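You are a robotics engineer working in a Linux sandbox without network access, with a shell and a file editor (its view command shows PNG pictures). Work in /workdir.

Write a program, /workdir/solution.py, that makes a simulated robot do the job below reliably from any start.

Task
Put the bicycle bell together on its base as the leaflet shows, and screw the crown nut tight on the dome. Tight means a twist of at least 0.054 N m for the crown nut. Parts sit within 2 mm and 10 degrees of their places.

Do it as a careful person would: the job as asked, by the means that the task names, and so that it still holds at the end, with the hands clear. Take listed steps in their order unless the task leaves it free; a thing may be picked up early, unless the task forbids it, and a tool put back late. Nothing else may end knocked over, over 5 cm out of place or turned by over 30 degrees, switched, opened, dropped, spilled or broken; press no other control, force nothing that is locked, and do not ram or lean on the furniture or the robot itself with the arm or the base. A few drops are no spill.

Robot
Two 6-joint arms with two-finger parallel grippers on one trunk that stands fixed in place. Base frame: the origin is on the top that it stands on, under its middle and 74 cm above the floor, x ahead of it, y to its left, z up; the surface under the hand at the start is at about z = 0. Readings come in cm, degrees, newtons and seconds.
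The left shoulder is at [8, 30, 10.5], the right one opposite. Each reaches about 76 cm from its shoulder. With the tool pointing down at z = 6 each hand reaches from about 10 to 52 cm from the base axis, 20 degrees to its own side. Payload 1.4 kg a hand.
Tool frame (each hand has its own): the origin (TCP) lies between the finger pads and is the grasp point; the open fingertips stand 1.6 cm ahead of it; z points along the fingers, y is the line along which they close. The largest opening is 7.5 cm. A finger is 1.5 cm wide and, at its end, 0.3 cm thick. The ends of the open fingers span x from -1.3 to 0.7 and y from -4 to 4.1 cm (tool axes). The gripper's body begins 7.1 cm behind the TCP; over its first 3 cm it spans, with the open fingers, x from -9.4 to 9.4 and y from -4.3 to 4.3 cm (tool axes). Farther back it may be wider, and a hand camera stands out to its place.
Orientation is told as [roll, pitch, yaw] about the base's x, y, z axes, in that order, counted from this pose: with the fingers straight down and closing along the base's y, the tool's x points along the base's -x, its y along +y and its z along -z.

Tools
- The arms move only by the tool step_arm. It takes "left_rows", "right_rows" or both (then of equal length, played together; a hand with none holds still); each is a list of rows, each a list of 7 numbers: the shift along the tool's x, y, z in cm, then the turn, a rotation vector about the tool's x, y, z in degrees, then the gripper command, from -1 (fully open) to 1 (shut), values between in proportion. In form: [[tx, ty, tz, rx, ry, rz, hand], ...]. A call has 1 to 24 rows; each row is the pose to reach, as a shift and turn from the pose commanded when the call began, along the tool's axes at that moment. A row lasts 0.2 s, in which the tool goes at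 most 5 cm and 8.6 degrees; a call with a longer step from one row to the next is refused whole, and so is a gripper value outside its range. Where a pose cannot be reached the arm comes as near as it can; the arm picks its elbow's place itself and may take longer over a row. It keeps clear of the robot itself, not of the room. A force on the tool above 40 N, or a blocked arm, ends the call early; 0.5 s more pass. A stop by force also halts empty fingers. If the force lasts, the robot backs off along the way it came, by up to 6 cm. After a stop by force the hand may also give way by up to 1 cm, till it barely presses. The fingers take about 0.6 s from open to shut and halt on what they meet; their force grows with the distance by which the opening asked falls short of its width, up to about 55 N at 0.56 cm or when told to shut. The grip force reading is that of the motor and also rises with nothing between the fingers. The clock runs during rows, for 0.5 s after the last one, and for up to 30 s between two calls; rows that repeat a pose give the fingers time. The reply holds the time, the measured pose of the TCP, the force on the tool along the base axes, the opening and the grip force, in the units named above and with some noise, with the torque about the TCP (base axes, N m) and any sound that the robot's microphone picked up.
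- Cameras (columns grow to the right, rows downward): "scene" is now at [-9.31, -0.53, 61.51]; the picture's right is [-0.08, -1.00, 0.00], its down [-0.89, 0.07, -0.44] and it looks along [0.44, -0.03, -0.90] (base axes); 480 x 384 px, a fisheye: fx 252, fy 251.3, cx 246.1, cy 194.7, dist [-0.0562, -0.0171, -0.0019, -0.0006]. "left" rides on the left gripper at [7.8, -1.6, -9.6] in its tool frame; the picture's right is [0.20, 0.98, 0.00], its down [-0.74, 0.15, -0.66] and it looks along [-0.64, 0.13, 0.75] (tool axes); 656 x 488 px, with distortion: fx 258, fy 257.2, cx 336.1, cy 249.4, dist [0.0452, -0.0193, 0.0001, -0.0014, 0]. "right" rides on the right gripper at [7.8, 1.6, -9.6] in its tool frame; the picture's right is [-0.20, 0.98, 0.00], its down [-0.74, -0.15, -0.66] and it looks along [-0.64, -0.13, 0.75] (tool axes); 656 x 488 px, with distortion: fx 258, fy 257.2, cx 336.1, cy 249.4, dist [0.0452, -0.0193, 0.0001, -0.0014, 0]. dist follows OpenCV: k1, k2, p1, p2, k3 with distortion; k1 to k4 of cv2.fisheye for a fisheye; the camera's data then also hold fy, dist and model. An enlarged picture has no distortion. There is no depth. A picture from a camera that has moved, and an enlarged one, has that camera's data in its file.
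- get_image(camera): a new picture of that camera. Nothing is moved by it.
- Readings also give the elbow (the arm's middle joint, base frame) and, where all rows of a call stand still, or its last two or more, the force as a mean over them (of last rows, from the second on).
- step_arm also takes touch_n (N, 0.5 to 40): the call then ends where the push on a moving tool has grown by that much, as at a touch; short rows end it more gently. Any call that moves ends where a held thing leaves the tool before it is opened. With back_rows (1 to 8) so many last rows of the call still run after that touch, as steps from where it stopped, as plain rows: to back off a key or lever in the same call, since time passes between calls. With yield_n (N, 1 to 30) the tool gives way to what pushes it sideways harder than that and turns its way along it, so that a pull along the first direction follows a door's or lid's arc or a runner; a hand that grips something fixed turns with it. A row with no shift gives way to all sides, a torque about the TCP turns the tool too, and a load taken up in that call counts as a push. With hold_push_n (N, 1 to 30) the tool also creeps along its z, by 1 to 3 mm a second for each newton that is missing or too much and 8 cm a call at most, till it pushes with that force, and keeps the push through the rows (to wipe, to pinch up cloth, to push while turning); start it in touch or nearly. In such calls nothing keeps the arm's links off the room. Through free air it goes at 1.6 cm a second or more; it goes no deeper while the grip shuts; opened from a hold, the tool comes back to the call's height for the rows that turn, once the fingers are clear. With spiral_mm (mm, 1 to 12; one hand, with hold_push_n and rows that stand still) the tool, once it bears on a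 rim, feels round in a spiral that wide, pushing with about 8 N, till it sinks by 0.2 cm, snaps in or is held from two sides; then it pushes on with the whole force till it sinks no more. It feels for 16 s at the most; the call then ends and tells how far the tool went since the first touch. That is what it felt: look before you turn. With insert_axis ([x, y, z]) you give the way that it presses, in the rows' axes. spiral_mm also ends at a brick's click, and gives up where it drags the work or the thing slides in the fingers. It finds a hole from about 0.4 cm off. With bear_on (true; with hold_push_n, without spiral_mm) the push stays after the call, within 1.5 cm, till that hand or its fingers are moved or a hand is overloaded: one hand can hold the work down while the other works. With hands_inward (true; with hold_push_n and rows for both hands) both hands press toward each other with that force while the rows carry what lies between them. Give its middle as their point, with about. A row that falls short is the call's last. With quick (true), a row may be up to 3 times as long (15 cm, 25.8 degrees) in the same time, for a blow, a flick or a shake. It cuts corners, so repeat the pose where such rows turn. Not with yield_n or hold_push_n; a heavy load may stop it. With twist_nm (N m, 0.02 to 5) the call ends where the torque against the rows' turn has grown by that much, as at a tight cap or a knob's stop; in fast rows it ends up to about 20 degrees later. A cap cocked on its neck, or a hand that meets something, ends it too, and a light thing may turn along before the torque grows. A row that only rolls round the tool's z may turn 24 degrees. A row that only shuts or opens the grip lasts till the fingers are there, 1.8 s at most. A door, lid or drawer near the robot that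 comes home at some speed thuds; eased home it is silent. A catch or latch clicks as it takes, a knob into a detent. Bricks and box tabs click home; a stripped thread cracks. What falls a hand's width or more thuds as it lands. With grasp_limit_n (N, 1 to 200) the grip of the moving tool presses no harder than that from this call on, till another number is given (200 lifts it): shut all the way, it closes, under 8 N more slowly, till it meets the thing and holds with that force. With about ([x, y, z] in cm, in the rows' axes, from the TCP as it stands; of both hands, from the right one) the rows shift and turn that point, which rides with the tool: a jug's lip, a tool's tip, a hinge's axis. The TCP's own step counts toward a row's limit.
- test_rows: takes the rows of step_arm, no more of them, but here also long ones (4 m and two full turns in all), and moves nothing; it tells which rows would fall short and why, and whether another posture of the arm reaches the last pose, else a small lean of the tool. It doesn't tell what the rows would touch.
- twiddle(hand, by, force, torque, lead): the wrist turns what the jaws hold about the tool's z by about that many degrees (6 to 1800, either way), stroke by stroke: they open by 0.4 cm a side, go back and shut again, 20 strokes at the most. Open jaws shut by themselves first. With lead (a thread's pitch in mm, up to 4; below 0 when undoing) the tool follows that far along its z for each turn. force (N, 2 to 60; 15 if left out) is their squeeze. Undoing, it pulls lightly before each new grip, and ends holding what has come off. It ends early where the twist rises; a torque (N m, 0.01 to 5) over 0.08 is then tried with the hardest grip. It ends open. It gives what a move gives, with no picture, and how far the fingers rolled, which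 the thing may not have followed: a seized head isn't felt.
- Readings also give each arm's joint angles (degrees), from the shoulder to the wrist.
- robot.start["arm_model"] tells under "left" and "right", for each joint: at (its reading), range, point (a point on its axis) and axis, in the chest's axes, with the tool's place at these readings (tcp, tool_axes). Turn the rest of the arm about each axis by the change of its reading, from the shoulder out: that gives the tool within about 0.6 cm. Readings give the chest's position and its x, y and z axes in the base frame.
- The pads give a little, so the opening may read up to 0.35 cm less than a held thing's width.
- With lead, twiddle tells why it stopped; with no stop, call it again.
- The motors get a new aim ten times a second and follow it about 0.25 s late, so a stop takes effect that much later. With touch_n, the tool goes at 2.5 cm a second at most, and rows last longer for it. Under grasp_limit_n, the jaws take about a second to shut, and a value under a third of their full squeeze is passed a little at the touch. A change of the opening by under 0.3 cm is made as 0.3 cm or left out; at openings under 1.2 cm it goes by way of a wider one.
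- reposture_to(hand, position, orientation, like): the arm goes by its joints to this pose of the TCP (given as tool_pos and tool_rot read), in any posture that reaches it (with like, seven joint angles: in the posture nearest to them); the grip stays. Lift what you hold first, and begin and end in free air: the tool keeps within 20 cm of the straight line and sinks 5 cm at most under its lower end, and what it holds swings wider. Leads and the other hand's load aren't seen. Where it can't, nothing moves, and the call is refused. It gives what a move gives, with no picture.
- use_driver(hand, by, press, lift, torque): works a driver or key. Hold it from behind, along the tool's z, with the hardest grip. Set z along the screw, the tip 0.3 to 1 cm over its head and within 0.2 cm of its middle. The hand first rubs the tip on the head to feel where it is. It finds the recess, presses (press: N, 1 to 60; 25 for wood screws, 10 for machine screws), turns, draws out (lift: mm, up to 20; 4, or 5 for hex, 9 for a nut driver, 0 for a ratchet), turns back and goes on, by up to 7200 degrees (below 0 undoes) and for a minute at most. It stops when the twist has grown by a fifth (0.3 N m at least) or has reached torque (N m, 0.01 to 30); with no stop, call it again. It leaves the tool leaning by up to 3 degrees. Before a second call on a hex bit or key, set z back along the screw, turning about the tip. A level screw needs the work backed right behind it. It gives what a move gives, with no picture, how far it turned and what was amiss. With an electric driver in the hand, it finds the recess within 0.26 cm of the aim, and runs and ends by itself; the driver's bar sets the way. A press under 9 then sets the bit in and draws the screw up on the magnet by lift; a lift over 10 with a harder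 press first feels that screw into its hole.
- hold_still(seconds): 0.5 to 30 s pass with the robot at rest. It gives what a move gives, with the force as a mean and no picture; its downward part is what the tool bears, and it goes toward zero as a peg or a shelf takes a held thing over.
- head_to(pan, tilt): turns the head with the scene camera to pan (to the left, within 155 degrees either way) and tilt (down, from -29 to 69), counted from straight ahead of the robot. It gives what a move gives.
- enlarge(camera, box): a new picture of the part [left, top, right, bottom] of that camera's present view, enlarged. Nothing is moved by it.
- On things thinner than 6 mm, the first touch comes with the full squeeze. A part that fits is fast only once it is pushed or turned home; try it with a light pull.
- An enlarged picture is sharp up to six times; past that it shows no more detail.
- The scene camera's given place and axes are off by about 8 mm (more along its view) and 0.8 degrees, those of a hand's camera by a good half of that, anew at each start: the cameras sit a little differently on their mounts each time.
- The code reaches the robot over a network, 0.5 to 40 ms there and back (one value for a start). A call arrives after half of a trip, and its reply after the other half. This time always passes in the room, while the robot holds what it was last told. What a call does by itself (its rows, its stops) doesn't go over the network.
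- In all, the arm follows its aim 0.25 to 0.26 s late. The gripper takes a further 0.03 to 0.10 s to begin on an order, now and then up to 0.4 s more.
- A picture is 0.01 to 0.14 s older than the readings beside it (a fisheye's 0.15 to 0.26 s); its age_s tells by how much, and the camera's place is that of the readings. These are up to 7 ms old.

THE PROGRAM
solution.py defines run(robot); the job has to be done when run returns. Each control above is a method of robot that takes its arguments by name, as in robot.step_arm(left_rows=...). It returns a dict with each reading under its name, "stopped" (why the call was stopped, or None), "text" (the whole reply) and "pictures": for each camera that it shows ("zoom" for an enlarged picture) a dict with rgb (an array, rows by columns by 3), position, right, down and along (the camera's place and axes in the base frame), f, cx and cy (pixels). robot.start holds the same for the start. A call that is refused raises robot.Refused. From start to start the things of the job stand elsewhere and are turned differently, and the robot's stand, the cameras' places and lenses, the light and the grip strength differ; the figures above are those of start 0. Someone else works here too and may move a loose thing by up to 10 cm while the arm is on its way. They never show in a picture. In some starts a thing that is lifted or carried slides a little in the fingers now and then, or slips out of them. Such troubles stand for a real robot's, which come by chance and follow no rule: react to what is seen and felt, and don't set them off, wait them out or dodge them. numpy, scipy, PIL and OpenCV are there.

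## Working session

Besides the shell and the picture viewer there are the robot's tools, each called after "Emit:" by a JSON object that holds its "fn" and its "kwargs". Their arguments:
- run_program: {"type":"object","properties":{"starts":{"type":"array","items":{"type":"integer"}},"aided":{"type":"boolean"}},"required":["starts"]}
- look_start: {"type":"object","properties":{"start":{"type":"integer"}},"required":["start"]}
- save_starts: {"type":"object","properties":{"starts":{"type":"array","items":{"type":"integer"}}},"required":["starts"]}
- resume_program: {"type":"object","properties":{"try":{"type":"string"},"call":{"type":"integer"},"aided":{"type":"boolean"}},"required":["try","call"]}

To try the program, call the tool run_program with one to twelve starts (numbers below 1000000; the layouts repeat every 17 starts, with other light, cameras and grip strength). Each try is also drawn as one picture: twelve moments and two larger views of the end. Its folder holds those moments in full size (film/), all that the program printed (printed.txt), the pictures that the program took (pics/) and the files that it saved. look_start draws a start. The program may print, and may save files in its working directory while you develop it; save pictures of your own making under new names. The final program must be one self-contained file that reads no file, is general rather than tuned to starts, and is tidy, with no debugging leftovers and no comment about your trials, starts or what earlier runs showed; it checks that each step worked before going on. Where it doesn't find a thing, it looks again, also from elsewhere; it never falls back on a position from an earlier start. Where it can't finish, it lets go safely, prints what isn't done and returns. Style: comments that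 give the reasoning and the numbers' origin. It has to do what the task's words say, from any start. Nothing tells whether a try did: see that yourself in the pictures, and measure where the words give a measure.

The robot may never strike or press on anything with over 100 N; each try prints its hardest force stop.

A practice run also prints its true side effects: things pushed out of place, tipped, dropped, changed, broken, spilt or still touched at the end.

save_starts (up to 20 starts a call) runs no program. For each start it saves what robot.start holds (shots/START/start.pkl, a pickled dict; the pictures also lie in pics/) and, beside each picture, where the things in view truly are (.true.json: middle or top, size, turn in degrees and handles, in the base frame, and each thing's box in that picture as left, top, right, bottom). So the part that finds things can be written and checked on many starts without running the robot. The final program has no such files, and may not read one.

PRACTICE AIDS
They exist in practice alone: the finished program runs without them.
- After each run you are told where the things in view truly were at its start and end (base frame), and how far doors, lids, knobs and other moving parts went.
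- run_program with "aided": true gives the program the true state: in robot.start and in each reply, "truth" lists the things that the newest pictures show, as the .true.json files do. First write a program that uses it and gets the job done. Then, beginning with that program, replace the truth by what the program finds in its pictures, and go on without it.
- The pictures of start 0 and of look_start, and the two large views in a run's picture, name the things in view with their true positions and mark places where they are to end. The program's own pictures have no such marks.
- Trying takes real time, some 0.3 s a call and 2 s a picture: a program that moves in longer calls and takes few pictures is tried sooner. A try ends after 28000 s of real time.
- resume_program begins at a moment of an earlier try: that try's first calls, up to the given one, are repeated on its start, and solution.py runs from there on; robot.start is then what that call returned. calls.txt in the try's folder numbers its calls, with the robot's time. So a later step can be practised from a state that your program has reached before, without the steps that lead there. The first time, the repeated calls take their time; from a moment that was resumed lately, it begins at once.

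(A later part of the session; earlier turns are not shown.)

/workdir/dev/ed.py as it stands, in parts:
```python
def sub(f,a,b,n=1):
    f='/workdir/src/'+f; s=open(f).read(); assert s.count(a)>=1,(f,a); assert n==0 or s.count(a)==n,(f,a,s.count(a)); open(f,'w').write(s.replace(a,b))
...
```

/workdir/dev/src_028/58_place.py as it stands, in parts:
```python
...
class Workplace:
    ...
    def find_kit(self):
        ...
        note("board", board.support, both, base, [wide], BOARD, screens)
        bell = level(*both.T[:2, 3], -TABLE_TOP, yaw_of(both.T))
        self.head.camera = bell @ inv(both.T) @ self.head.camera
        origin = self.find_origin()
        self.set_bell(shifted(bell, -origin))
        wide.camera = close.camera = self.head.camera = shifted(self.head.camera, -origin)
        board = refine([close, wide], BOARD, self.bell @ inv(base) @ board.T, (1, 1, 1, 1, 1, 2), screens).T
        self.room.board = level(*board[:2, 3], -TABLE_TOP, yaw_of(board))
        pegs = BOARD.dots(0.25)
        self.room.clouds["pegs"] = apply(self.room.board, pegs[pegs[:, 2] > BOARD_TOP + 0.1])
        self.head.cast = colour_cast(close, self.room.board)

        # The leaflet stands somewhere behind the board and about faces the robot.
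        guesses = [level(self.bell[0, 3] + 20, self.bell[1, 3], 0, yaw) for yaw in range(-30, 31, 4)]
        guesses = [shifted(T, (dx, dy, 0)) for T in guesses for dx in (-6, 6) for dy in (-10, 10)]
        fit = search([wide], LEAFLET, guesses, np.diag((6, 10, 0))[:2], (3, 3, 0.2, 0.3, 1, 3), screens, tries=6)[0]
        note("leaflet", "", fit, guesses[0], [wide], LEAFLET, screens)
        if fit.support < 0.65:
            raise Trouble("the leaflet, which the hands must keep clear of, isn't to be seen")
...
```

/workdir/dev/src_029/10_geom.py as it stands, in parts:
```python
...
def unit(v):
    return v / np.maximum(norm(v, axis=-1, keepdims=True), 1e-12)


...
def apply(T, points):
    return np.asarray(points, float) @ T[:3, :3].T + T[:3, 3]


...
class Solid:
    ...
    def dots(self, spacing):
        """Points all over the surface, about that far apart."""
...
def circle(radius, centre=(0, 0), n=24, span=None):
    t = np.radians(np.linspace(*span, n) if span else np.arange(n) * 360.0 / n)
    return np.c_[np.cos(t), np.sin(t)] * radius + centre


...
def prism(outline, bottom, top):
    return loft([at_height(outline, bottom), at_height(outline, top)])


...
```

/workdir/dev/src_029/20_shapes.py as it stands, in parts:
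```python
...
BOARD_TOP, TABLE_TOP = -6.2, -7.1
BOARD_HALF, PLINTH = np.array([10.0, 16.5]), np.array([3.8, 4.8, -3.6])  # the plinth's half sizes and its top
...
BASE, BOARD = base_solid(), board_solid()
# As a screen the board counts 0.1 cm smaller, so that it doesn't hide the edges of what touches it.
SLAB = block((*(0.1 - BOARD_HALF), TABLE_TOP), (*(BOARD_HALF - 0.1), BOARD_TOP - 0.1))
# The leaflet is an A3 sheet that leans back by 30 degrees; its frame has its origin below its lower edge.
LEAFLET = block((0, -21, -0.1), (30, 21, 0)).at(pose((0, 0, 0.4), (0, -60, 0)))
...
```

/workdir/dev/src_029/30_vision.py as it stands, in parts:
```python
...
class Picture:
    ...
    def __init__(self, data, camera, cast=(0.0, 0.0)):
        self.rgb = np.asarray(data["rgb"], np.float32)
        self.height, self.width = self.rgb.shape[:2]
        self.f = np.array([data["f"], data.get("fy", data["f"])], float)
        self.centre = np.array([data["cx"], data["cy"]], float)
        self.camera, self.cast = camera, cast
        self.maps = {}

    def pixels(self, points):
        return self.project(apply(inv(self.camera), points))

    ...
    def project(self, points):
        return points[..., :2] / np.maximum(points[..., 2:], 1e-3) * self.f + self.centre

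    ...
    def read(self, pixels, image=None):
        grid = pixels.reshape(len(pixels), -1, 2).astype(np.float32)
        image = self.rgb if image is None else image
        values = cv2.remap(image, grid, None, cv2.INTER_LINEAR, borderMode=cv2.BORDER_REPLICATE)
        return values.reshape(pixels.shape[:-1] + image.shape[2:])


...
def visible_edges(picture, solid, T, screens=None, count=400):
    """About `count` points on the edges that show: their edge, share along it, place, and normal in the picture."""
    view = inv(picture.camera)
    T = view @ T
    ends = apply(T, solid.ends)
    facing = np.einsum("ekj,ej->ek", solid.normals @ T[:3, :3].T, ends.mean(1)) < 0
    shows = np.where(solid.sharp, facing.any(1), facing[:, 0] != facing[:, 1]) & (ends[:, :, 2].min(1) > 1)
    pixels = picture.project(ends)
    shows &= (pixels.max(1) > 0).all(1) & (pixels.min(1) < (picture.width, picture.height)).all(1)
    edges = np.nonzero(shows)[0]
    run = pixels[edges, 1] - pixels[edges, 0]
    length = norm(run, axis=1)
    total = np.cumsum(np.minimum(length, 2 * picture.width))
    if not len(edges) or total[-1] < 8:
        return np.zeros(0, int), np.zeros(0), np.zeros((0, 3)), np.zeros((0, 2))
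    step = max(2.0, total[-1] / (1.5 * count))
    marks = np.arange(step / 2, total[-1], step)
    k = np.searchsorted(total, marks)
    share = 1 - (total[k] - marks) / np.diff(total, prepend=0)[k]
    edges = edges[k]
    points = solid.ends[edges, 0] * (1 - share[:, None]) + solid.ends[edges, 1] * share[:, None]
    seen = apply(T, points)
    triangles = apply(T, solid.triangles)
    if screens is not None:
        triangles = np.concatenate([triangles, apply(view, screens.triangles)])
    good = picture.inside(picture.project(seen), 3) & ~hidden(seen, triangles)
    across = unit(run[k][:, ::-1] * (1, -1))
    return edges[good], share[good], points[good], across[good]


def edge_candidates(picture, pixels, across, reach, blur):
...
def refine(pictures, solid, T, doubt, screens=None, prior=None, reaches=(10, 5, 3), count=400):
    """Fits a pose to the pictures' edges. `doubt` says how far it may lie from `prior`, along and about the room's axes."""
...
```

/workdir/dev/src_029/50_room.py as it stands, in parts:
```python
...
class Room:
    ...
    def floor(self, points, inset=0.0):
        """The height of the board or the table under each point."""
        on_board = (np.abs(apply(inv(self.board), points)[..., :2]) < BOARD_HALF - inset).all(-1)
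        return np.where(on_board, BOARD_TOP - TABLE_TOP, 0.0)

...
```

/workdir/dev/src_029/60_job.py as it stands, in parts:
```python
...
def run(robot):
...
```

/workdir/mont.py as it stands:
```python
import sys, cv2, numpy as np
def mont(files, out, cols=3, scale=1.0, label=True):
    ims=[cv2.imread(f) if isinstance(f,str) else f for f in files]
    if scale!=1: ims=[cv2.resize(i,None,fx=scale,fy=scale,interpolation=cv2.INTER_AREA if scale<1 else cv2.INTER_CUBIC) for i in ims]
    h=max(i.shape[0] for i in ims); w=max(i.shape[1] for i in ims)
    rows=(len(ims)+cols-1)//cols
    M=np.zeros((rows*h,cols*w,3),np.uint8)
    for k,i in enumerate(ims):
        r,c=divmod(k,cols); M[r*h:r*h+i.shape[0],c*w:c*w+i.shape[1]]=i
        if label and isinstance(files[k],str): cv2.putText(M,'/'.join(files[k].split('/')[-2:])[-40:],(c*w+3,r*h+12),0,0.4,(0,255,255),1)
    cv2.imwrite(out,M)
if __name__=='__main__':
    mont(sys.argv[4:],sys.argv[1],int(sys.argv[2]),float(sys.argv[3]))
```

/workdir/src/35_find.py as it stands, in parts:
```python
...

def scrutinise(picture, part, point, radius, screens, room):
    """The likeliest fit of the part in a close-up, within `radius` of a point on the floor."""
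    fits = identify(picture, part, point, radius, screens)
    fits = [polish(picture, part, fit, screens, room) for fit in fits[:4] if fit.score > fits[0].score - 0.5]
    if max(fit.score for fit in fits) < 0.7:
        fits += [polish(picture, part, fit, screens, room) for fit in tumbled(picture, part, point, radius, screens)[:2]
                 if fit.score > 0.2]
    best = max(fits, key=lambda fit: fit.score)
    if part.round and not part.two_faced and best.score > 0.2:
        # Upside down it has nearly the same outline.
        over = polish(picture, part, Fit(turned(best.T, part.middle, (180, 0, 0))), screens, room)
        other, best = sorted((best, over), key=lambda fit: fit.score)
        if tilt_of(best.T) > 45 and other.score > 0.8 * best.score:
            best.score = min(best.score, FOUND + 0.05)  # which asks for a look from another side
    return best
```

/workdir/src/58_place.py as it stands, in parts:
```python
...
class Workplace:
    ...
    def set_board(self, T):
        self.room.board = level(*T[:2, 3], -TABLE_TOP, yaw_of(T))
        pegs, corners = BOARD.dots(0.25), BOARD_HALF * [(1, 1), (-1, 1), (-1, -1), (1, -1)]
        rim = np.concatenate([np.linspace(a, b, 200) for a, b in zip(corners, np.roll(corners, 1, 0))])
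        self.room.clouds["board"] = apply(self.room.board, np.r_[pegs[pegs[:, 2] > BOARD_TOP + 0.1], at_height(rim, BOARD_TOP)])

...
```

```bash
cd /workdir; cat src/60_job.py
```

```text
# ----------------------------------------------------------------------------------------------
# The job.
# ----------------------------------------------------------------------------------------------

class Job(Workplace):
    def __init__(self, robot):
        super().__init__(robot)
        self.hold = None  # the part that is in a hand
        self.tried = {part: [] for part in self.parts}  # the ways in which each part has been gone for
        self.mishaps = (Trouble, robot.Refused)

    def seat_of(self, part):
        """Where the part belongs, given how those before it lie."""
        lever, spring, gear, link, rotor, ring, other_ring, dome, nut = self.parts
        if part is spring:
            hook = apply(inv(self.bell) @ self.places[lever], np.r_[LEVER_HOOK, 0])[:2]
            return self.bell @ level(*(hook + SPRING_PIN) / 2, 0.255, bearing(SPRING_PIN - hook))
        if part in (ring, other_ring):
            yaw = 90 + wrap(yaw_of(inv(self.bell) @ self.places[rotor]) - 90, 180)
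            return self.bell @ level(0, 0, ROTOR_DECK, yaw) @ level(RING_PIN if part is ring else -RING_PIN, 0, 0)
        return self.bell @ {lever: level(*LEVER_PIN, 0), gear: level(*GEAR_PIN, 0),
                            link: level(*(LEVER_PIN + GEAR_PIN) / 2, 0.6, bearing(GEAR_PIN - LEVER_PIN)),
                            rotor: level(0, 0, 0, 90), dome: level(0, 0, DOME_SEAT), nut: level(0, 0, NUT_SEAT)}[part]

    def misses(self, part, T):
        """From each of the part's holes to where it belongs."""
        return apply(part.like(self.seat_of(part), T), part.holes) - apply(T, part.holes)

    def seated(self, part, T):
        """The task allows 2 mm and 10 degrees; a little is kept in hand for the errors of measuring."""
        seat = part.like(self.seat_of(part), T)
        return norm(apply(T, part.dots) - apply(seat, part.dots), axis=1).max() < 0.17 and norm(offset(seat, T)[3:]) < 7

    def engaged(self, part, T):
        """Whether the pins are in the part's holes."""
        miss = self.misses(part, T)
        return norm(miss[:, :2], axis=1).max() < 0.15 and -miss[:, 2].min() < part.rise - 0.07 and tilt_of(T) < 12 + part.roll

    # ---- taking and leaving

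    def examine(self, arm, part, T, radius):
        """The part's pose, within `radius` of T, as the hand that is about to take it sees it."""
        middle = apply(T, part.middle)
        if self.in_cup(middle):
            fit = self.watch(arm, part, T, min(radius, 0.3))
        else:
            self.orient(arm)
            picture, screens = arm.look(middle, 0.6 * part.size + radius), self.screens(middle, part)

            def fitted(turns, give):
                guesses = [swung(T, middle, turn) for turn in turns]
                return search([picture], part.solid, guesses, flat(radius), (radius, radius, 0.3, give, give, 3), screens)[0]

            leans = norm(lean_of(part, T)) > 3
            fit = fitted(np.outer((0, -4, 4) if radius > 1 else (0,), UP), 2.0 if leans else 0.1)
            if leans or fit.support < 0.7:
                other = fitted(at_height(np.r_[circle(6, n=6), circle(12, n=6)], 0), 5.0)
                fit = other if other.support > fit.support + 0.03 else fit
            note("part", part.name, fit, T, [picture], part.solid, screens)
            # What the part rests on tells its distance to about 1 mm; its size in a clear picture tells it better.
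            slide = (self.room.grounded(part, fit.T, picture.camera[:3, 3]) - fit.T)[:3, 3]
            note("   slide", slide)
            fit.T = shifted(fit.T, slide * np.interp(fit.support, (0.6, 0.75), (0.5, 0.2)) * (norm(slide) < 0.5))
        if fit.support < 0.5:
            raise Trouble(f"the {part.name} isn't where it was seen")
        return part.like(fit.T, T)

    def reach_for(self, hold, height, above=0.0):
        """Brings the open fingers around the part, from that height, looking after each step.

        With `above`, the fingertips are lined up so far over their place, and then feel for the floor.
        """
        arm, part = hold.arm, hold.part
        for step in range(7):
            goal, tolerance = shifted(hold.tool, (height + above) * UP), 0.04 + 0.1 * height
            arm.settle(goal, TIP * UP, tolerance)
            blocked = arm.pressing and (apply(arm.tool, TIP * UP) - apply(goal, TIP * UP))[2] > tolerance
            arm.ease()
            hold.found_at(self.examine(arm, part, hold.start, 0.6))
            self.set_place(part, hold.start)
            miss = apply(hold.tool, TIP * UP) + above * UP - apply(arm.tool, TIP * UP)
            note("   miss", miss, blocked, above)
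            if blocked and miss[2] < -0.25:
                break
            if height == 0 and norm(miss * (1, 1, not (blocked or above))) < 0.09 + 0.02 * step:
                if above:
                    arm.nudge((min(miss[2], 0) - 0.55) * UP, pace=0.3)
                    note("   touch", apply(arm.tool, TIP * UP) - apply(hold.tool, TIP * UP), arm.reading[:3, 3] - arm.aim[:3, 3], arm.force)
                    arm.ease()
                return
            if norm(miss[:2]) < 0.2:
                height = 0.0
        raise Trouble(f"the fingers don't get around the {part.name}")

    def way_in(self, picks):
        """The best hold with which the part goes straight from where it lies to its seat, or None."""
        part = picks.part
        # The nut has to be held along its axis, to be turned by the wrist.
        usable = part.grips[:, 2, 2] < -0.999 if part is self.parts[-1] else True
        return picks.for_goal(shifted(self.seat_of(part), part.drop * UP), part.rise - part.drop + 0.3, usable)

    def choose(self, part, T):
        """The best hold for the part. Only where there is no other may the fingers come close to things, or brush them."""
        for play, slack in ((TAKE_PLAY, 0.0), (0.4, 0.0), (0.16, 0.04), (0.16, 0.25)):
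            picks = Picks(self.room, self.arms, part, T, play, slack)
            for way in self.tried[part]:
                picks.shun(*way)
            hold = self.way_in(picks) or picks.for_turning()
            if hold:
                note("PLAN", part.name, hold, slack)
                return hold
        self.tried[part].clear()
        raise Trouble(f"no hand can take the {part.name} as it lies")

    def approach(self, part, T):
        """Brings a hand to 3 cm above its hold on the part, and gives that hold."""
        for _ in range(4):
            hold = self.choose(part, T)
            arm = hold.arm
            try:
                self.park(self.other(arm))
                arm.open_to(hold.width + hold.play)
                self.travel(arm, within_reach(arm, shifted(hold.tool, 3 * UP)))
                reached = not arm.shortfall([arm.aim_for(hold.tool)])
            except NoWay:
                reached = False
            self.tried[part].append((arm, hold.tool, not reached))
            if reached:
                return hold
        raise Trouble(f"no hand gets to the {part.name}")

    def take(self, hold):
        arm, part = hold.arm, hold.part
        if self.in_cup(hold.start[:3, 3]):
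            self.stand_by(self.other(arm), apply(hold.start, part.dots[::9]), hold.tool, part)
        to_floor = self.room.headroom(hold.tool[None], hold.width + hold.play)[0] < 0.1
        hold.found_at(self.examine(arm, part, hold.start, 1.5))
        self.reach_for(hold, 1.0, 0.15 * to_floor)
        planned, hold.held = hold.held, inv(arm.tool) @ hold.start
        # The fingers bring the part to their middle as they shut.
        hold.held[1, 3] += (apply(planned, part.middle) - apply(hold.held, part.middle))[1] + hold.aside
        arm.grasp(CARRY_FORCE)
        note("grasped", arm.width, hold.width, offset(planned, inv(arm.tool) @ hold.start))
        if not hold.firm:
            raise Trouble(f"the fingers missed the {part.name}")
        self.hold = hold

    def withdraw(self, arm):
        """Lifts the hand straight up: by 1.5 cm, and near the base until what it holds is above the post."""
        low = apply(arm.tool, TIP * UP)
        if self.hold and self.hold.arm is arm:
            low[2] = min(low[2], apply(self.hold.place, self.hold.part.dots)[:, 2].min())
        rise = max(1.5, self.bell[2, 3] + POST_TOP + 0.6 - low[2] if self.in_cup(low) else 0.0)
        arm.play(arm.path([within_reach(arm, shifted(arm.tool, h * UP)) for h in np.linspace(0, rise, 4)[1:]], pace=0.8))

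    def let_go(self):
        hold, self.hold = self.hold, None
        self.set_place(hold.part, hold.place)
        hold.arm.open_to(hold.width + RELEASE_PLAY)
        self.withdraw(hold.arm)

    def lay_down(self):
        """Lays the held part on a free spot, if possible so that it can go in from there; else back where it was."""
        hold = self.hold
        arm, part = hold.arm, hold.part
        self.park(self.other(arm))
        tools = put_downs(self.room, hold)

        def handy(tool):
            T = tool @ hold.held
            return tilt_of(T) < 26 and self.way_in(Picks(self.room, self.arms, part, swung(T, T[:3, 3], lean_of(part, T))))

        for tool in (*islice(filter(handy, tools[:12]), 2), *tools[:12:3], shifted(hold.tool, 0.1 * UP)):
            try:
                self.travel(arm, within_reach(arm, shifted(tool, 1.5 * UP)), hold)
            except NoWay:
                continue
            note("lay down", part.name, tool[:3, 3], tilt_of(tool @ hold.held))
            arm.settle(tool, TIP * UP, 0.1, pace=0.5)
            self.let_go()
            return
        raise Trouble(f"there is no place to lay the {part.name} down")

    # ---- putting a part in

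    def check_hold(self, first=False):
        """Measures anew how the part sits in the fingers; tells how far its holes are from where they belong."""
        hold = self.hold
        arm, part = hold.arm, hold.part
        if not hold.firm:
            raise Trouble(f"the {part.name} has slipped")
        fit = self.watch(arm, part, hold.place, *((0.4, 3.0) if first else (0.2, 0.0)))
        if first or fit.support < 0.62:
            # It may have slid in the fingers.
            fit = fit.unless(self.watch(arm, part, hold.place, 1.0, 28.0, fit.pictures))
        if first and fit.support < 0.62:
            # Or it has rolled over as the fingers shut.
            fit = fit.unless(self.watch(arm, part, hold.place, 0.6, 120.0, fit.pictures))
        if fit.support < 0.42:
            raise Trouble(f"the {part.name} isn't in the fingers as it was")
        note("   at", self.misses(part, fit.T).mean(0), tilt_of(fit.T), "in hand", offset(hold.place, fit.T), "lag", arm.reading[:3, 3] - arm.aim[:3, 3], arm.force, arm.width)
        hold.held = inv(arm.tool) @ fit.T
        return self.misses(part, fit.T)

    def best_seat(self):
        """The pose at its seat that suits the part as it is now held, and how far above that it is let go; or None."""
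        hold = self.hold
        arm, part = hold.arm, hold.part
        seat = part.like(self.seat_of(part), hold.place)
        yaws = range(-45, 46, 15) if part.round and not self.engaged(part, hold.place) else [0]
        rolls = np.unique(np.linspace(-part.roll, part.roll, 5))
        seats = np.array([seat @ pose(turn=(roll, 0, yaw)) for roll, yaw in product(rolls, yaws)])
        costs = np.array([0.05 * norm(offset(hold.place, T)[3:]) + 0.08 * tilt_of(T) for T in seats])
        # Let go with the pins 0.2 cm into its holes, it still slides home.
        drops = np.arange(part.drop, max(part.rise - 0.2, part.drop + 0.01), 0.12)
        for slack in (0.03, 0.15):
            merits = np.array([rate_tools(self.room, arm, part, shifted(seats, drop * UP) @ inv(hold.held),
                                          np.full(len(seats), hold.width), RELEASE_PLAY, part.rise - drop + 0.3,
                                          MOST_LEAN + 10, slack) - costs - 1.5 * drop for drop in drops])
            if merits.max() > -np.inf:
                i, k = np.unravel_index(merits.argmax(), merits.shape)
                note("best seat", slack, drops[i], offset(seat, seats[k])[3:], norm(offset(hold.place, seats[k])[3:]))
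                return seats[k], drops[i]
        return None

    def line_up(self, seat, miss):
        """Brings the part's holes to just above the pins; it comes down only while it is on course."""
        hold = self.hold
        arm, part = hold.arm, hold.part
        ready = part.rise + 0.12 + 0.006 * tilt_of(seat)
        for step in range(10):
            height, aside = -miss[:, 2].mean(), norm(miss[:, :2], axis=1).max()
            if height < ready + 0.2 and aside < 0.04 + 0.006 * step and angle_between(hold.place[:3, 2], seat[:3, 2]) < 2:
                break
            height = max(ready, height - (1.8 if aside < 0.3 else 0.0))
            tool = shifted(seat, height * UP) @ inv(hold.held)
            arm.settle(tool, apply(hold.held, part.holes.mean(0)), 0.025 + 0.1 * (height - ready))
            miss = self.check_hold()
        return miss

    def lower(self, seat, miss, height):
        """Lowers the part to that height above its seat, rubbing it round if it sticks. Tells how far off it ends."""
        hold = self.hold
        for radius in (0, 0, 0.1, 0.17):
            turn = rotvec(hold.part.like(seat, hold.place) @ inv(hold.place))
            hold.arm.nudge(miss.mean(0) + height * UP, turn * (norm(turn) > 1.2), apply(hold.place, hold.part.holes.mean(0)), pace=0.3)
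            if radius:
                aim = hold.arm.aim
                hold.arm.play([shifted(aim, np.r_[step, 0]) for step in circle(radius, n=9, span=(0, 360))] + [aim] * 2)
            miss = self.check_hold()
            if -miss[:, 2].min() < height + 0.1:
                break
        return miss

    def insert(self):
        """Brings the held part onto its pins, and down them as far as the fingers have room."""
        hold = self.hold
        arm, part = hold.arm, hold.part
        if not self.engaged(part, hold.place):
            self.withdraw(arm)
            over = shifted(hold.goal, (self.bell[2, 3] + POST_TOP + 0.6 - hold.goal[2, 3]) * UP)
            self.travel(arm, within_reach(arm, over @ inv(hold.held)), hold)
            targets = apply(shifted(hold.goal, part.rise * UP), part.dots[::9])
            self.stand_by(self.other(arm), targets, hold.goal @ inv(hold.held), part)
        miss = self.check_hold(first=True)
        for _ in range(4):
            if self.engaged(part, hold.place):
                break
            seat, drop = self.best_seat() or (None, None)
            if seat is None:
                raise Trouble(f"the {part.name} can't go in as it is held")
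            miss = self.lower(seat, self.line_up(seat, miss), max(drop, part.rise - 0.3))
        if not self.engaged(part, hold.place):
            raise Trouble(f"the {part.name} doesn't go on")
        seat, drop = self.best_seat() or (None, None)
        while seat is not None and part is not self.parts[-1]:
            height = max(drop, -miss[:, 2].mean() - 0.6)
            miss = self.lower(seat, miss, min(height, -miss[:, 2].mean()))
            if height == drop or -miss[:, 2].min() > height + 0.1:
                break

    def confirm(self, arm, part):
        """Checks that the part sits as it should, and that those before it still do."""
        seat = part.like(self.seat_of(part), self.places[part])
        fit = self.watch(arm, part, seat, 0.35, 4.0)
        if fit.support < 0.6:
            fit = fit.unless(self.watch(arm, part, seat, 1.0, 21.0, fit.pictures))
        self.set_place(part, fit.T)
        note("FINAL", part.name, offset(seat, fit.T), fit.support)
        if fit.support < 0.45 or not self.seated(part, fit.T):
            raise Trouble(f"the {part.name} doesn't sit in its place")
        self.fitted.append(part)
        if part in self.parts[-2:]:
            return  # The dome hides the others.
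        for earlier in self.fitted[:-1]:
            T = self.places[earlier]
            check = self.watch(arm, earlier, T, 0.15, 5.0, fit.pictures)
            # Too little may show to tell. Where enough does, a part in its place has 0.65 and more of its edges borne out.
            if check.count > 150 and check.support > 0.65:
                self.set_place(earlier, check.T)
                note("EARLIER", earlier.name, offset(earlier.like(self.seat_of(earlier), check.T), check.T), check.support)
            if check.count > 150 and check.support < 0.35 or not self.seated(earlier, self.places[earlier]):
                note("UNSEATED", earlier.name)
                self.fitted.remove(earlier)

    # ---- the nut

    def twist(self, arm):
        """The torque against a turn that tightens. Single readings scatter by 0.02 N m, hence the mean."""
        twists = []
        for _ in range(5):
            arm.read(self.robot.hold_still(seconds=0.5))
            twists.append(arm.twist)
        return np.mean(twists)

    def reach_for_nut(self, hold, height):
        """Centres the open fingers, at the roll that they have, on the nut, which stands that far above its seat."""
        hold.held = pose((0.06, 0, TIP + 0.25), FINGERS_DOWN)
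        hold.start = hold.part.like(shifted(self.seat_of(hold.part), height * UP), hold.place)
        self.reach_for(hold, 0.0)

    def run_down(self, hold):
        """Spins the nut down its thread of 0.7 mm pitch, two turns at a time, until it bears on the dome."""
        arm, nut = hold.arm, hold.part
        height, idle = -self.misses(nut, hold.place)[0, 2], 0
        while idle < 3:
            reply = self.robot.twiddle(hand=arm.side, by=720, force=25, torque=0.08, lead=0.7)
            self.hold = None  # From the first stroke on it sits on the post, and the fingers end open.
            arm.read(reply)
            arm.aim, arm.opening = arm.reading, arm.width
            fit = self.watch(arm, nut, shifted(self.seat_of(nut), max(height - 0.1, 0) * UP), 0.3, 4.0)
            before, height = height, -self.misses(nut, fit.T)[0, 2]
            note("twiddled", reply["text"][reply["text"].find("fingers rolled"):].replace("\n", "; "), "height", height, arm.angles[5], arm.width)
            if fit.support < 0.5 or not self.engaged(nut, fit.T):
                raise Trouble("the nut doesn't take the thread")
            if height < 0.06 and reply["stopped"]:
                return
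            idle = idle + 1 if height > before - 0.03 else 0
            self.reach_for_nut(hold, height)
        if height > 0.1:
            raise Trouble("the nut doesn't go further down")

    def tighten(self, hold):
        """Turns the nut by small steps until the wrist feels clearly more than the 0.054 N m that are asked for."""
        arm, roll = hold.arm, pose(turn=6 * UP)
        for force in (38, 38, 55, 55):
            self.reach_for_nut(hold, 0.0)
            # The wrist needs 70 degrees of room to roll on. Its own friction is felt with the fingers still open.
            back = max(6.0, arm.chain.limits[-1, 0] + 75 - arm.angles[-1])
            arm.glide(arm.aim @ pose(turn=-back * UP))
            self.reach_for_nut(hold, 0.0)
            arm.glide(arm.aim @ roll)
            friction = self.twist(arm)
            arm.grasp(force)
            if not hold.firm:
                raise Trouble("the fingers missed the nut")
            for _ in range(10):
                arm.glide(arm.aim @ roll, pace=1.0)
                twist = self.twist(arm) - friction
                note("twist", force, twist, friction, arm.angles[5])
                if twist > 0.072:
                    break
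            arm.open_to(hold.width + TAKE_PLAY)
            if twist > 0.072:
                return twist
        raise Trouble("the nut doesn't come tight")

    # ---- all of it

    def fit(self, part):
        """One attempt to bring the part to its seat, or at least to where it can go in from."""
        self.review()
        T = self.locate(part)
        if self.seated(part, T) and part is not self.parts[-1]:
            self.fitted.append(part)
            return
        hold = self.approach(part, T)
        self.take(hold)
        if hold.goal is None:
            self.withdraw(hold.arm)
            self.lay_down()
            return
        self.insert()
        if part is self.parts[-1]:
            self.run_down(hold)
            print(f"The crown nut is tight: the wrist felt {self.tighten(hold):.2f} N m.")
            self.withdraw(hold.arm)
        else:
            self.let_go()
        self.confirm(hold.arm, part)

    def recover(self):
        """Frees the hands after a mishap: a part that is still held is laid down, and the hands rise."""
        hold = self.hold
        if hold:
            # If the part has slipped out, the fingers now shut on nothing.
            hold.arm.grasp(CARRY_FORCE)
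            hold.width = hold.arm.width + 0.1
            if hold.width < 0.2:
                self.hold = None
                self.forget(hold.part)
            elif self.engaged(hold.part, hold.place):
                self.let_go()
            else:
                self.withdraw(hold.arm)
                self.lay_down()
        for arm in self.arms:
            if arm.opening == 0:
                arm.open_to(arm.width + RELEASE_PLAY)
            if arm.tool[2, 3] < self.bell[2, 3] + POST_TOP + 2.5:
                self.withdraw(arm)

    def persist(self, step):
        """Tries a step up to three times; tells whether it worked."""
        for _ in range(3):
            try:
                step()
                return True
            except self.mishaps as trouble:
                print(f"Then: {trouble}.")
        return False

    def assemble(self):
        patience = dict.fromkeys(self.parts, 10.0)
        while len(self.fitted) < len(self.parts):
            part = next(part for part in self.parts if part not in self.fitted)
            if patience[part] <= 0:
                raise Trouble(f"the {part.name} can't be put in")
            try:
                patience[part] -= 0.5
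                self.fit(part)
            except self.mishaps as trouble:
                print(f"At the {part.name}: {trouble}.")
                note("TROUBLE", part.name, trouble)
                # A search of the whole table is made twice at the most.
                patience[part] -= 4.5 if isinstance(trouble, Lost) else 0.5
                if not self.persist(self.recover) and self.hold:
                    raise Trouble(f"the {part.name} can't be laid down") from None

    def finish(self):
        """Leaves the hands empty and clear of the bell, as far as they get."""
        self.persist(self.recover)
        for arm in self.arms:
            self.persist(partial(self.park, arm))


def run(robot):
    job = Job(robot)
    try:
        job.survey()
        job.assemble()
        print("The bell is put together.")
    except job.mishaps as trouble:
        missing = ", ".join(part.name for part in job.parts if part not in job.fitted)
        print(f"Not done, as {trouble}. Not in place: {missing}.")
    finally:
        # Until the leaflet has been found, the hands haven't moved.
        if job.leaflet is not None:
            job.finish()
```

```bash
cd /workdir; cat dev/k2.py dev/k3.py; cat dev/ed.py; cat dev/env.py; ls /tmp/u_* | head -3; ls /tmp/*.txt /tmp/*.log 2>/dev/null
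```

```text
exec(open('/workdir/dev/env.py').read())
PARTS=kit()
def case(run,n):
    run='/workdir/runs/'+run; cams,name,T,T0=pickle.load(open(f'{run}/n{n:03d}.pkl','rb'))
    key=f'/tmp/case_{os.path.basename(run)}_{n}.pkl'
    if not os.path.exists(key):
        pic=noted(run,n)[0][0]; pic.cast=cams[0][3]; pickle.dump(pic.__dict__,open(key,'wb'))
    pic=Picture.__new__(Picture); pic.__dict__=pickle.load(open(key,'rb'))
    bell=pickle.load(open(run+'/sights.pkl','rb'))[4]; room=Room(); room.bell=room.board=bell
    part=next(p for p in PARTS if name.startswith(p.name)); point=T0[:3,3]
    screens=BASE.at(bell) if room.floor(point) else BASE.at(bell)+SLAB.at(bell)
    return pic,part,point,screens,room,T,name
def draw(pic,part,T,screens,name,text):
    im=np.clip((pic.rgb/255)**.7*255,0,255).astype(np.uint8)[:,:,::-1].copy(); P=visible_edges(pic,part.solid,T,screens,250)[2]
    for u in np.round(pic.pixels(apply(T,P))).astype(int): cv2.circle(im,tuple(map(int,u)),1,(0,255,0),-1)
    cv2.putText(im,text,(5,470),0,.8,(255,255,0),2); cv2.imwrite(name,im)
CASES=[('029_start192',n) for n in (36,38,40,55,65)]+[('029_start198',n) for n in (65,97,99,105,107,63,69)]
if __name__=='__main__':
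    fs=[]
    for run,n in CASES:
        pic,part,point,screens,room,T,name=case(run,n); t=time.time(); fits=tumbled(pic,part,point,1.5,screens)
        print(run,n,name,'|',' '.join(f'{f.score:.2f}/{f.support:.2f}/t{tilt_of(f.T):.0f}' for f in fits),round(time.time()-t,1),len(part.sides))
        if fits: fs.append(f'/tmp/t{len(fs)}.png'); draw(pic,part,fits[0].T,screens,fs[-1],f'{n} {fits[0].score:.2f} t{tilt_of(fits[0].T):.0f}')
    os.system('python3 /workdir/mont.py /tmp/m.png 4 0.55 '+' '.join(fs))
__name__='x'; exec(open('/workdir/dev/k2.py').read())
import re
C=list(CASES)
for f in sorted(glob.glob('/workdir/runs/02[68]_*/log.txt')):
    for m in re.finditer(r'#(\d+) .* inspect (.*) (-?\d\.\d\d) t(\d+) ',open(f).read()):
        if .15<float(m.group(3))<.7: C.append((f.split('/')[-2],int(m.group(1))))
fs=[]
for run,n in C[int(sys.argv[1])::2]:
    pic,part,point,screens,room,T,name=case(run,n); t=time.time(); f=scrutinise(pic,part,point,1.5,screens,room)
    print(run,n,name,'|',f'{f.score:.2f}/{f.support:.2f}/t{tilt_of(f.T):.0f}',round(time.time()-t,1),flush=True)
    draw(pic,part,f.T,screens,f'/tmp/u_{run[-3:]}_{n}.png',f'{run[-3:]} {n} {f.score:.2f} t{tilt_of(f.T):.0f}')
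def sub(f,a,b,n=1):
    f='/workdir/src/'+f; s=open(f).read(); assert s.count(a)>=1,(f,a); assert n==0 or s.count(a)==n,(f,a,s.count(a)); open(f,'w').write(s.replace(a,b))
def between(f,a,b,new):
    """replace from the start of a up to (not including) b; b None: to the end"""
    f='/workdir/src/'+f; s=open(f).read(); assert s.count(a)==1,(f,a,s.count(a)); i=s.index(a); j=len(s) if b is None else s.index(b,i+1); open(f,'w').write(s[:i]+new+s[j:])
import sys,glob,pickle,json,time,os; sys.path.insert(0,'/workdir')
from mont import mont
for f in sorted(glob.glob('/workdir/src/*.py')): exec(compile(open(f).read(),f,'exec'))
exec(open('/workdir/dev/tools.py').read()); exec(open('/workdir/dev/calib2.py').read())
np.set_printoptions(precision=3,suppress=True,linewidth=170)
def P_(n,camera=None):
    p=load(n)
    if 'dist' in p and p.get('model')!='fisheye':
        K=np.array([[p['f'],0,p['cx']],[0,p['fy'],p['cy']],[0,0,1.]]); p['rgb']=cv2.undistort(p['rgb'],K,np.array(p['dist'],float))
    return Picture(p,camera_pose(p) if camera is None else camera)
class Fake:
    def __init__(s,st): s.start=pickle.load(open(f'/workdir/shots/{st}/start.pkl','rb'))
_small={}
def noted(run,n):
    """pictures of note n of a run, with the cameras as the program had them"""
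    cams,name,T,T0=pickle.load(open(f'{run}/n{n:03d}.pkl','rb'))[:4]
    if run not in _small:
        fs=sorted(glob.glob(run+'/pics/*_zoom.png')); _small[run]=(fs,np.array([cv2.resize((cv2.imread(f)/255.)**.7,(40,30),interpolation=cv2.INTER_AREA).ravel() if cv2.imread(f) is not None else 0 for f in fs]))
    fs,S=_small[run]; out=[]
    for k,c in enumerate(cams):
        im=cv2.resize(cv2.imread(f'{run}/n{n:03d}_{k}.jpg')/255.,(40,30),interpolation=cv2.INTER_AREA).ravel()
        out.append(P_(fs[np.abs(S-im).sum(1).argmin()],c[0]))
    return out,T,T0
SURVEY=sorted(glob.glob('/workdir/runs/019_start*'))
def survey(d):
    out,TR=pickle.load(open(d+'/survey.pkl','rb')); pics=[]
    for n,(kind,data,cam) in enumerate(out):
        data=dict(data,rgb=cv2.imread(f'{d}/s{n:02d}.png')[:,:,::-1]); p=Picture(data,cam); p.kind=kind; p.data=data; pics.append(p)
    st=int(d.split('start')[1])%17
    for c in('scene','left','right'):
        for x in json.load(open(f'/workdir/shots/{st}/pics/000_{c}.true.json'))['things']: TR.setdefault(x['name'],x)
    b=TR['bell base']['centre']; return pics,TR,level(b[0],b[1],7.1)
def true_poses(TR,W):
    def tp(n,z):
        x=TR.get(n); return None if x is None else level(x['centre'][0],x['centre'][1],x['centre'][2]-z,x['yaw'])
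    return [W@level(6.5,13.5,-5.4),tp('lever spring',.3),W@level(-1,13.5,-5.6),W@level(-1,8.5,-5.4),tp('rotor arm',.95),W@level(-6.2,-8.5,-5.4),W@level(-6.2,-13.5,-5.4),tp('bell dome',1.07),tp('crown nut',.5)]
/tmp/u_145_115.png
/tmp/u_145_172.png
/tmp/u_145_194.png
/tmp/a.txt
/tmp/b.txt
/tmp/f10.txt
/tmp/f9.txt
/tmp/k1a.txt
/tmp/k1b.txt
```

```bash
cd /workdir; cat /tmp/a.txt /tmp/b.txt | sort | cut -c1-120; python3 mont.py /tmp/m.png 3 0.7 /tmp/u_192_38.png /tmp/u_145_115.png /tmp/u_145_172.png /tmp/u_179_139.png /tmp/u_179_83.png /tmp/u_190_393.png
```

```text
026_start145 115 lever spring 0.56 t61 | 0.63/0.74/t61 11.6
026_start145 172 lever spring 0.47 t54 | 0.47/0.70/t54 11.8
026_start145 194 lever spring 0.38 t53 | 0.38/0.61/t53 11.5
026_start145 93 lever spring 0.57 t2 | 0.57/0.64/t0 11.8
026_start146 104 lever spring 0.66 t0 | 0.75/0.73/t0 2.5
026_start146 163 lever spring 0.66 t136 | 0.66/0.73/t136 15.1
026_start146 70 lever spring 0.18 t97 | 0.12/1.00/t90 13.8
026_start146 82 lever spring 0.51 t25 | 0.69/0.72/t24 14.6
026_start146 86 lever spring 0.40 t75 | 0.80/0.75/t23 14.4
026_start146 91 lever spring 0.59 t137 | 0.82/0.73/t26 8.9
026_start149 209 first striker ring 0.47 t36 | 0.59/0.64/t36 7.0
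026_start149 215 first striker ring 0.61 t90 | 0.61/0.64/t30 10.0
026_start149 218 first striker ring 0.49 t124 | 0.48/0.59/t124 7.1
026_start149 220 first striker ring 0.33 t97 | 0.33/0.60/t97 6.0
026_start149 221 first striker ring 0.38 t88 | 0.33/0.53/t88 5.9
026_start149 223 first striker ring 0.34 t90 | 0.40/0.55/t118 6.3
026_start149 269 second striker ring 0.58 t39 | 0.58/0.63/t39 9.9
026_start149 275 second striker ring 0.53 t33 | 0.53/0.61/t33 7.9
026_start149 283 second striker ring 0.20 t108 | 0.17/0.52/t109 8.1
026_start149 284 second striker ring 0.31 t107 | 0.34/0.53/t72 7.5
026_start149 350 second striker ring 0.30 t3 | 0.30/0.52/t3 5.8
026_start149 358 second striker ring 0.51 t33 | 0.51/0.60/t33 7.8
026_start149 360 second striker ring 0.29 t91 | 0.29/0.51/t91 7.7
026_start149 62 lever spring 0.62 t0 | 0.65/0.66/t4 13.9
028_start179 122 lever spring 0.49 t1 | 0.55/0.64/t1 11.5
028_start179 124 lever spring 0.49 t0 | 0.49/0.63/t0 11.4
028_start179 139 lever spring 0.55 t2 | 0.62/0.75/t53 11.5
028_start179 141 lever spring 0.31 t4 | 0.16/0.55/t34 14.5
028_start179 162 lever spring 0.47 t0 | 0.70/0.70/t0 12.5
028_start179 60 lever spring 0.44 t0 | 0.75/0.70/t0 14.1
028_start179 72 lever spring 0.49 t0 | 0.55/0.65/t0 9.8
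028_start179 74 lever spring 0.62 t2 | 0.62/0.72/t2 11.4
028_start179 83 lever spring 0.60 t63 | 0.60/0.73/t63 12.6
028_start179 90 lever spring 0.50 t175 | 0.61/0.65/t6 14.1
028_start179 92 lever spring 0.55 t176 | 0.74/0.71/t0 13.3
028_start180 151 lever spring 0.59 t25 | 0.64/0.71/t26 13.8
028_start180 154 lever spring 0.62 t24 | 0.68/0.68/t25 13.8
028_start180 163 lever spring 0.68 t22 | 0.68/0.68/t22 14.4
028_start180 469 crown nut 0.69 t0 | 0.72/0.60/t0 4.4
028_start190 393 bell dome 0.19 t7 | 0.40/0.50/t0 14.1
029_start192 36 thumb lever -0.01 t0 | 1.46/0.78/t147 15.8
029_start192 38 thumb lever 0.37 t69 | 1.05/0.69/t69 10.1
029_start192 40 thumb lever 0.45 t77 | 1.55/0.80/t147 15.5
029_start192 55 thumb lever 0.67 t147 | 0.69/0.59/t147 13.3
029_start192 65 thumb lever 0.86 t90 | 0.86/0.70/t90 4.0
029_start198 105 lever spring 0.39 t21 | 0.45/0.60/t16 14.2
029_start198 107 lever spring 0.64 t24 | 0.64/0.65/t24 14.7
029_start198 63 lever spring 0.07 t140 | 0.07/0.59/t140 10.5
029_start198 65 lever spring 0.01 t128 | 0.67/0.74/t21 12.4
029_start198 69 lever spring 0.01 t108 | 0.01/0.56/t108 8.4
029_start198 97 lever spring 0.54 t18 | 0.63/0.72/t19 12.3
029_start198 99 lever spring 0.39 t162 | 0.62/0.65/t17 14.4
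```

View /tmp/m.png

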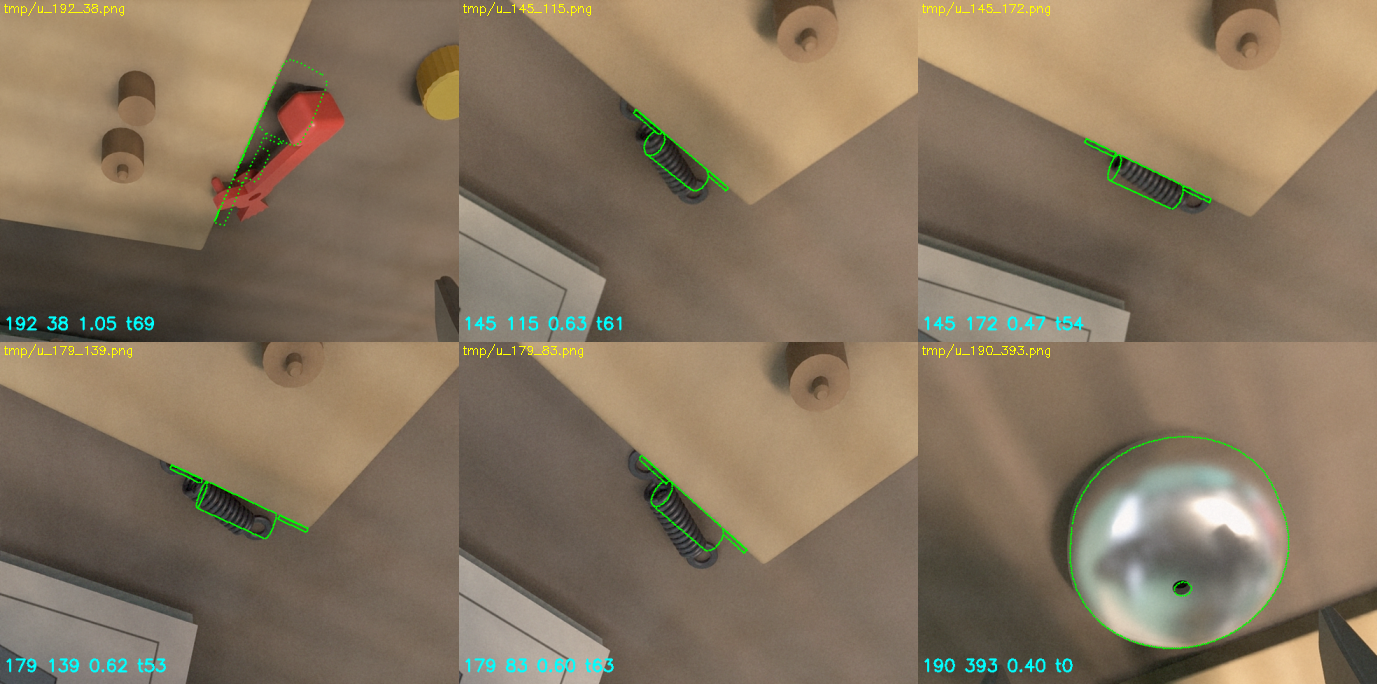

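```bash
cd /workdir; cat > /tmp/e.py <<'EOF'
exec(open('/workdir/dev/ed.py').read())
sub('30_vision.py',"        self.maps = {}\n","        self.maps, self.rim = {}, None\n")
sub('30_vision.py',"""    across = unit(run[k][:, ::-1] * (1, -1))
    return edges[good]""","""    across = unit(run[k][:, ::-1] * (1, -1))
    if picture.rim is not None:
        good &= np.abs((picture.read(picture.project(seen), picture.rim)[..., :2] * across).sum(1)) < 0.97
    return edges[good]""")
sub('35_find.py','''def scrutinise(picture, part, point, radius, screens, room):
    """The likeliest fit of the part in a close-up, within `radius` of a point on the floor."""
''','''def mark_rim(picture, board):
    """Notes where the board's rim runs in the picture. It would bear out any straight edge, so those along it don't count."""
    picture.rim, rim = None, np.zeros_like(picture.rgb)
    T = refine([picture], RIM, board, (0.2, 0.2, 0.05, 0.1, 0.1, 0.3), reaches=(20, 8)).T
    _, _, points, across = visible_edges(picture, RIM, T, count=10000)
    for pixel, normal in zip(picture.pixels(apply(T, points)).round().astype(int), across):
        cv2.circle(rim, pixel.tolist(), 5, normal.tolist(), -1)
    picture.rim = rim


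def scrutinise(picture, part, point, radius, screens, room):
    """The likeliest fit of the part in a close-up, within `radius` of a point on the floor."""
    mark_rim(picture, room.board)
''')
sub('25_parts.py' if 'SLAB = block' in open('/workdir/src/25_parts.py').read() else '20_shapes.py',"# The leaflet is an A3","""# Its rim is made of short pieces, as an edge that ends behind a camera isn't looked for.
CORNERS = BOARD_HALF * [(1, 1), (-1, 1), (-1, -1), (1, -1)]
RIM = prism(np.concatenate([np.linspace(a, b, 16, endpoint=False) for a, b in zip(CORNERS, np.roll(CORNERS, -1, 0))]),
            TABLE_TOP, BOARD_TOP)
# The leaflet is an A3""")
sub('58_place.py','''        pegs, corners = BOARD.dots(0.25), BOARD_HALF * [(1, 1), (-1, 1), (-1, -1), (1, -1)]
        rim = np.concatenate([np.linspace(a, b, 200) for a, b in zip(corners, np.roll(corners, 1, 0))])
''','''        pegs = BOARD.dots(0.25)
        rim = np.concatenate([np.linspace(a, b, 200) for a, b in zip(CORNERS, np.roll(CORNERS, 1, 0))])
''')
EOF
python3 /tmp/e.py; sed -i 's/pic.__dict__=pickle.load(open(key,.rb.))/&; pic.rim=None/' dev/k2.py; cp /tmp/a.txt /tmp/a0.txt; cp /tmp/b.txt /tmp/b0.txt; export OMP_NUM_THREADS=1; (python3 dev/k3.py 0 > /tmp/a.txt 2>&1 &  python3 dev/k3.py 1 > /tmp/b.txt 2>&1; wait); paste <(cat /tmp/a0.txt /tmp/b0.txt | sort | cut -c5-75 | awk '{printf "%-72s\n",$0}') <(cat /tmp/a.txt /tmp/b.txt | sort | sed 's/.*|//')
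```

```text
start145 115 lever spring 0.56 t61 | 0.63/0.74/t61 11.6                 	 0.37/0.54/t0 10.2
start145 172 lever spring 0.47 t54 | 0.47/0.70/t54 11.8                 	 0.16/0.43/t4 10.5
start145 194 lever spring 0.38 t53 | 0.38/0.61/t53 11.5                 	 0.18/0.44/t7 9.2
start145 93 lever spring 0.57 t2 | 0.57/0.64/t0 11.8                    	 0.62/0.67/t3 11.7
start146 104 lever spring 0.66 t0 | 0.75/0.73/t0 2.5                    	 0.75/0.73/t0 2.7
start146 163 lever spring 0.66 t136 | 0.66/0.73/t136 15.1               	 0.66/0.73/t136 17.0
start146 70 lever spring 0.18 t97 | 0.12/1.00/t90 13.8                  	 0.12/1.00/t90 14.6
start146 82 lever spring 0.51 t25 | 0.69/0.72/t24 14.6                  	 0.68/0.72/t25 15.5
start146 86 lever spring 0.40 t75 | 0.80/0.75/t23 14.4                  	 0.77/0.74/t23 9.7
start146 91 lever spring 0.59 t137 | 0.82/0.73/t26 8.9                  	 0.79/0.72/t24 10.0
start149 209 first striker ring 0.47 t36 | 0.59/0.64/t36 7.0            	 0.59/0.64/t36 8.3
start149 215 first striker ring 0.61 t90 | 0.61/0.64/t30 10.0           	 0.61/0.64/t30 11.4
start149 218 first striker ring 0.49 t124 | 0.48/0.59/t124 7.1          	 0.12/0.39/t0 9.0
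start149 220 first striker ring 0.33 t97 | 0.33/0.60/t97 6.0            	 0.09/0.51/t93 6.8
start149 221 first striker ring 0.38 t88 | 0.33/0.53/t88 5.9            	 0.33/0.53/t88 7.3
start149 223 first striker ring 0.34 t90 | 0.40/0.55/t118 6.3           	 0.28/0.51/t118 7.3
start149 269 second striker ring 0.58 t39 | 0.58/0.63/t39 9.9           	 0.58/0.63/t39 11.7
start149 275 second striker ring 0.53 t33 | 0.53/0.61/t33 7.9           	 0.53/0.61/t33 9.4
start149 283 second striker ring 0.20 t108 | 0.17/0.52/t109 8.1         	 0.11/0.57/t105 9.6
start149 284 second striker ring 0.31 t107 | 0.34/0.53/t72 7.5          	 0.25/0.55/t72 9.0
start149 350 second striker ring 0.30 t3 | 0.30/0.52/t3 5.8             	 0.30/0.52/t3 6.9
start149 358 second striker ring 0.51 t33 | 0.51/0.60/t33 7.8           	 0.51/0.60/t33 9.3
start149 360 second striker ring 0.29 t91 | 0.29/0.51/t91 7.7           	 0.29/0.51/t91 8.6
start149 62 lever spring 0.62 t0 | 0.65/0.66/t4 13.9                    	 0.65/0.66/t4 15.9
start179 122 lever spring 0.49 t1 | 0.55/0.64/t1 11.5                   	 0.57/0.66/t1 12.7
start179 124 lever spring 0.49 t0 | 0.49/0.63/t0 11.4                   	 0.55/0.68/t2 11.5
start179 139 lever spring 0.55 t2 | 0.62/0.75/t53 11.5                  	 0.57/0.68/t2 9.0
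start179 141 lever spring 0.31 t4 | 0.16/0.55/t34 14.5                  	 0.46/0.66/t0 7.8
start179 162 lever spring 0.47 t0 | 0.70/0.70/t0 12.5                   	 0.69/0.69/t0 12.9
start179 60 lever spring 0.44 t0 | 0.75/0.70/t0 14.1                    	 0.75/0.70/t0 15.5
start179 72 lever spring 0.49 t0 | 0.55/0.65/t0 9.8                     	 0.56/0.66/t0 8.8
start179 74 lever spring 0.62 t2 | 0.62/0.72/t2 11.4                    	 0.63/0.71/t0 12.1
start179 83 lever spring 0.60 t63 | 0.60/0.73/t63 12.6                  	 0.62/0.65/t1 13.8
start179 90 lever spring 0.50 t175 | 0.61/0.65/t6 14.1                  	 0.49/0.63/t175 15.3
start179 92 lever spring 0.55 t176 | 0.74/0.71/t0 13.3                  	 0.76/0.73/t0 14.4
start180 151 lever spring 0.59 t25 | 0.64/0.71/t26 13.8                 	 0.64/0.71/t26 14.2
start180 154 lever spring 0.62 t24 | 0.68/0.68/t25 13.8                 	 0.67/0.68/t25 14.4
start180 163 lever spring 0.68 t22 | 0.68/0.68/t22 14.4                 	 0.65/0.68/t21 15.9
start180 469 crown nut 0.69 t0 | 0.72/0.60/t0 4.4                       	 0.72/0.60/t0 5.0
start190 393 bell dome 0.19 t7 | 0.40/0.50/t0 14.1                      	 0.39/0.49/t0 15.2
start192 36 thumb lever -0.01 t0 | 1.46/0.78/t147 15.8                  	 1.43/0.78/t147 10.4
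start192 38 thumb lever 0.37 t69 | 1.05/0.69/t69 10.1                   	 1.42/0.76/t147 18.1
start192 40 thumb lever 0.45 t77 | 1.55/0.80/t147 15.5                  	 1.55/0.80/t147 15.6
start192 55 thumb lever 0.67 t147 | 0.69/0.59/t147 13.3                 	 0.68/0.59/t147 11.7
start192 65 thumb lever 0.86 t90 | 0.86/0.70/t90 4.0                    	 0.85/0.70/t90 4.2
start198 105 lever spring 0.39 t21 | 0.45/0.60/t16 14.2                 	 0.40/0.58/t15 15.5
start198 107 lever spring 0.64 t24 | 0.64/0.65/t24 14.7                 	 0.63/0.64/t24 16.3
start198 63 lever spring 0.07 t140 | 0.07/0.59/t140 10.5                	 0.07/0.59/t140 11.5
start198 65 lever spring 0.01 t128 | 0.67/0.74/t21 12.4                 	 0.65/0.73/t21 13.3
start198 69 lever spring 0.01 t108 | 0.01/0.56/t108 8.4                 	 0.01/0.56/t108 8.9
start198 97 lever spring 0.54 t18 | 0.63/0.72/t19 12.3                  	 0.59/0.71/t18 11.4
start198 99 lever spring 0.39 t162 | 0.62/0.65/t17 14.4                 	 0.62/0.65/t17 15.7
```

```bash
cd /workdir; python3 mont.py /tmp/m.png 3 0.7 /tmp/u_145_115.png /tmp/u_145_172.png /tmp/u_145_194.png /tmp/u_179_90.png /tmp/u_146_163.png /tmp/u_179_141.png
```

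```text
(no output)
```

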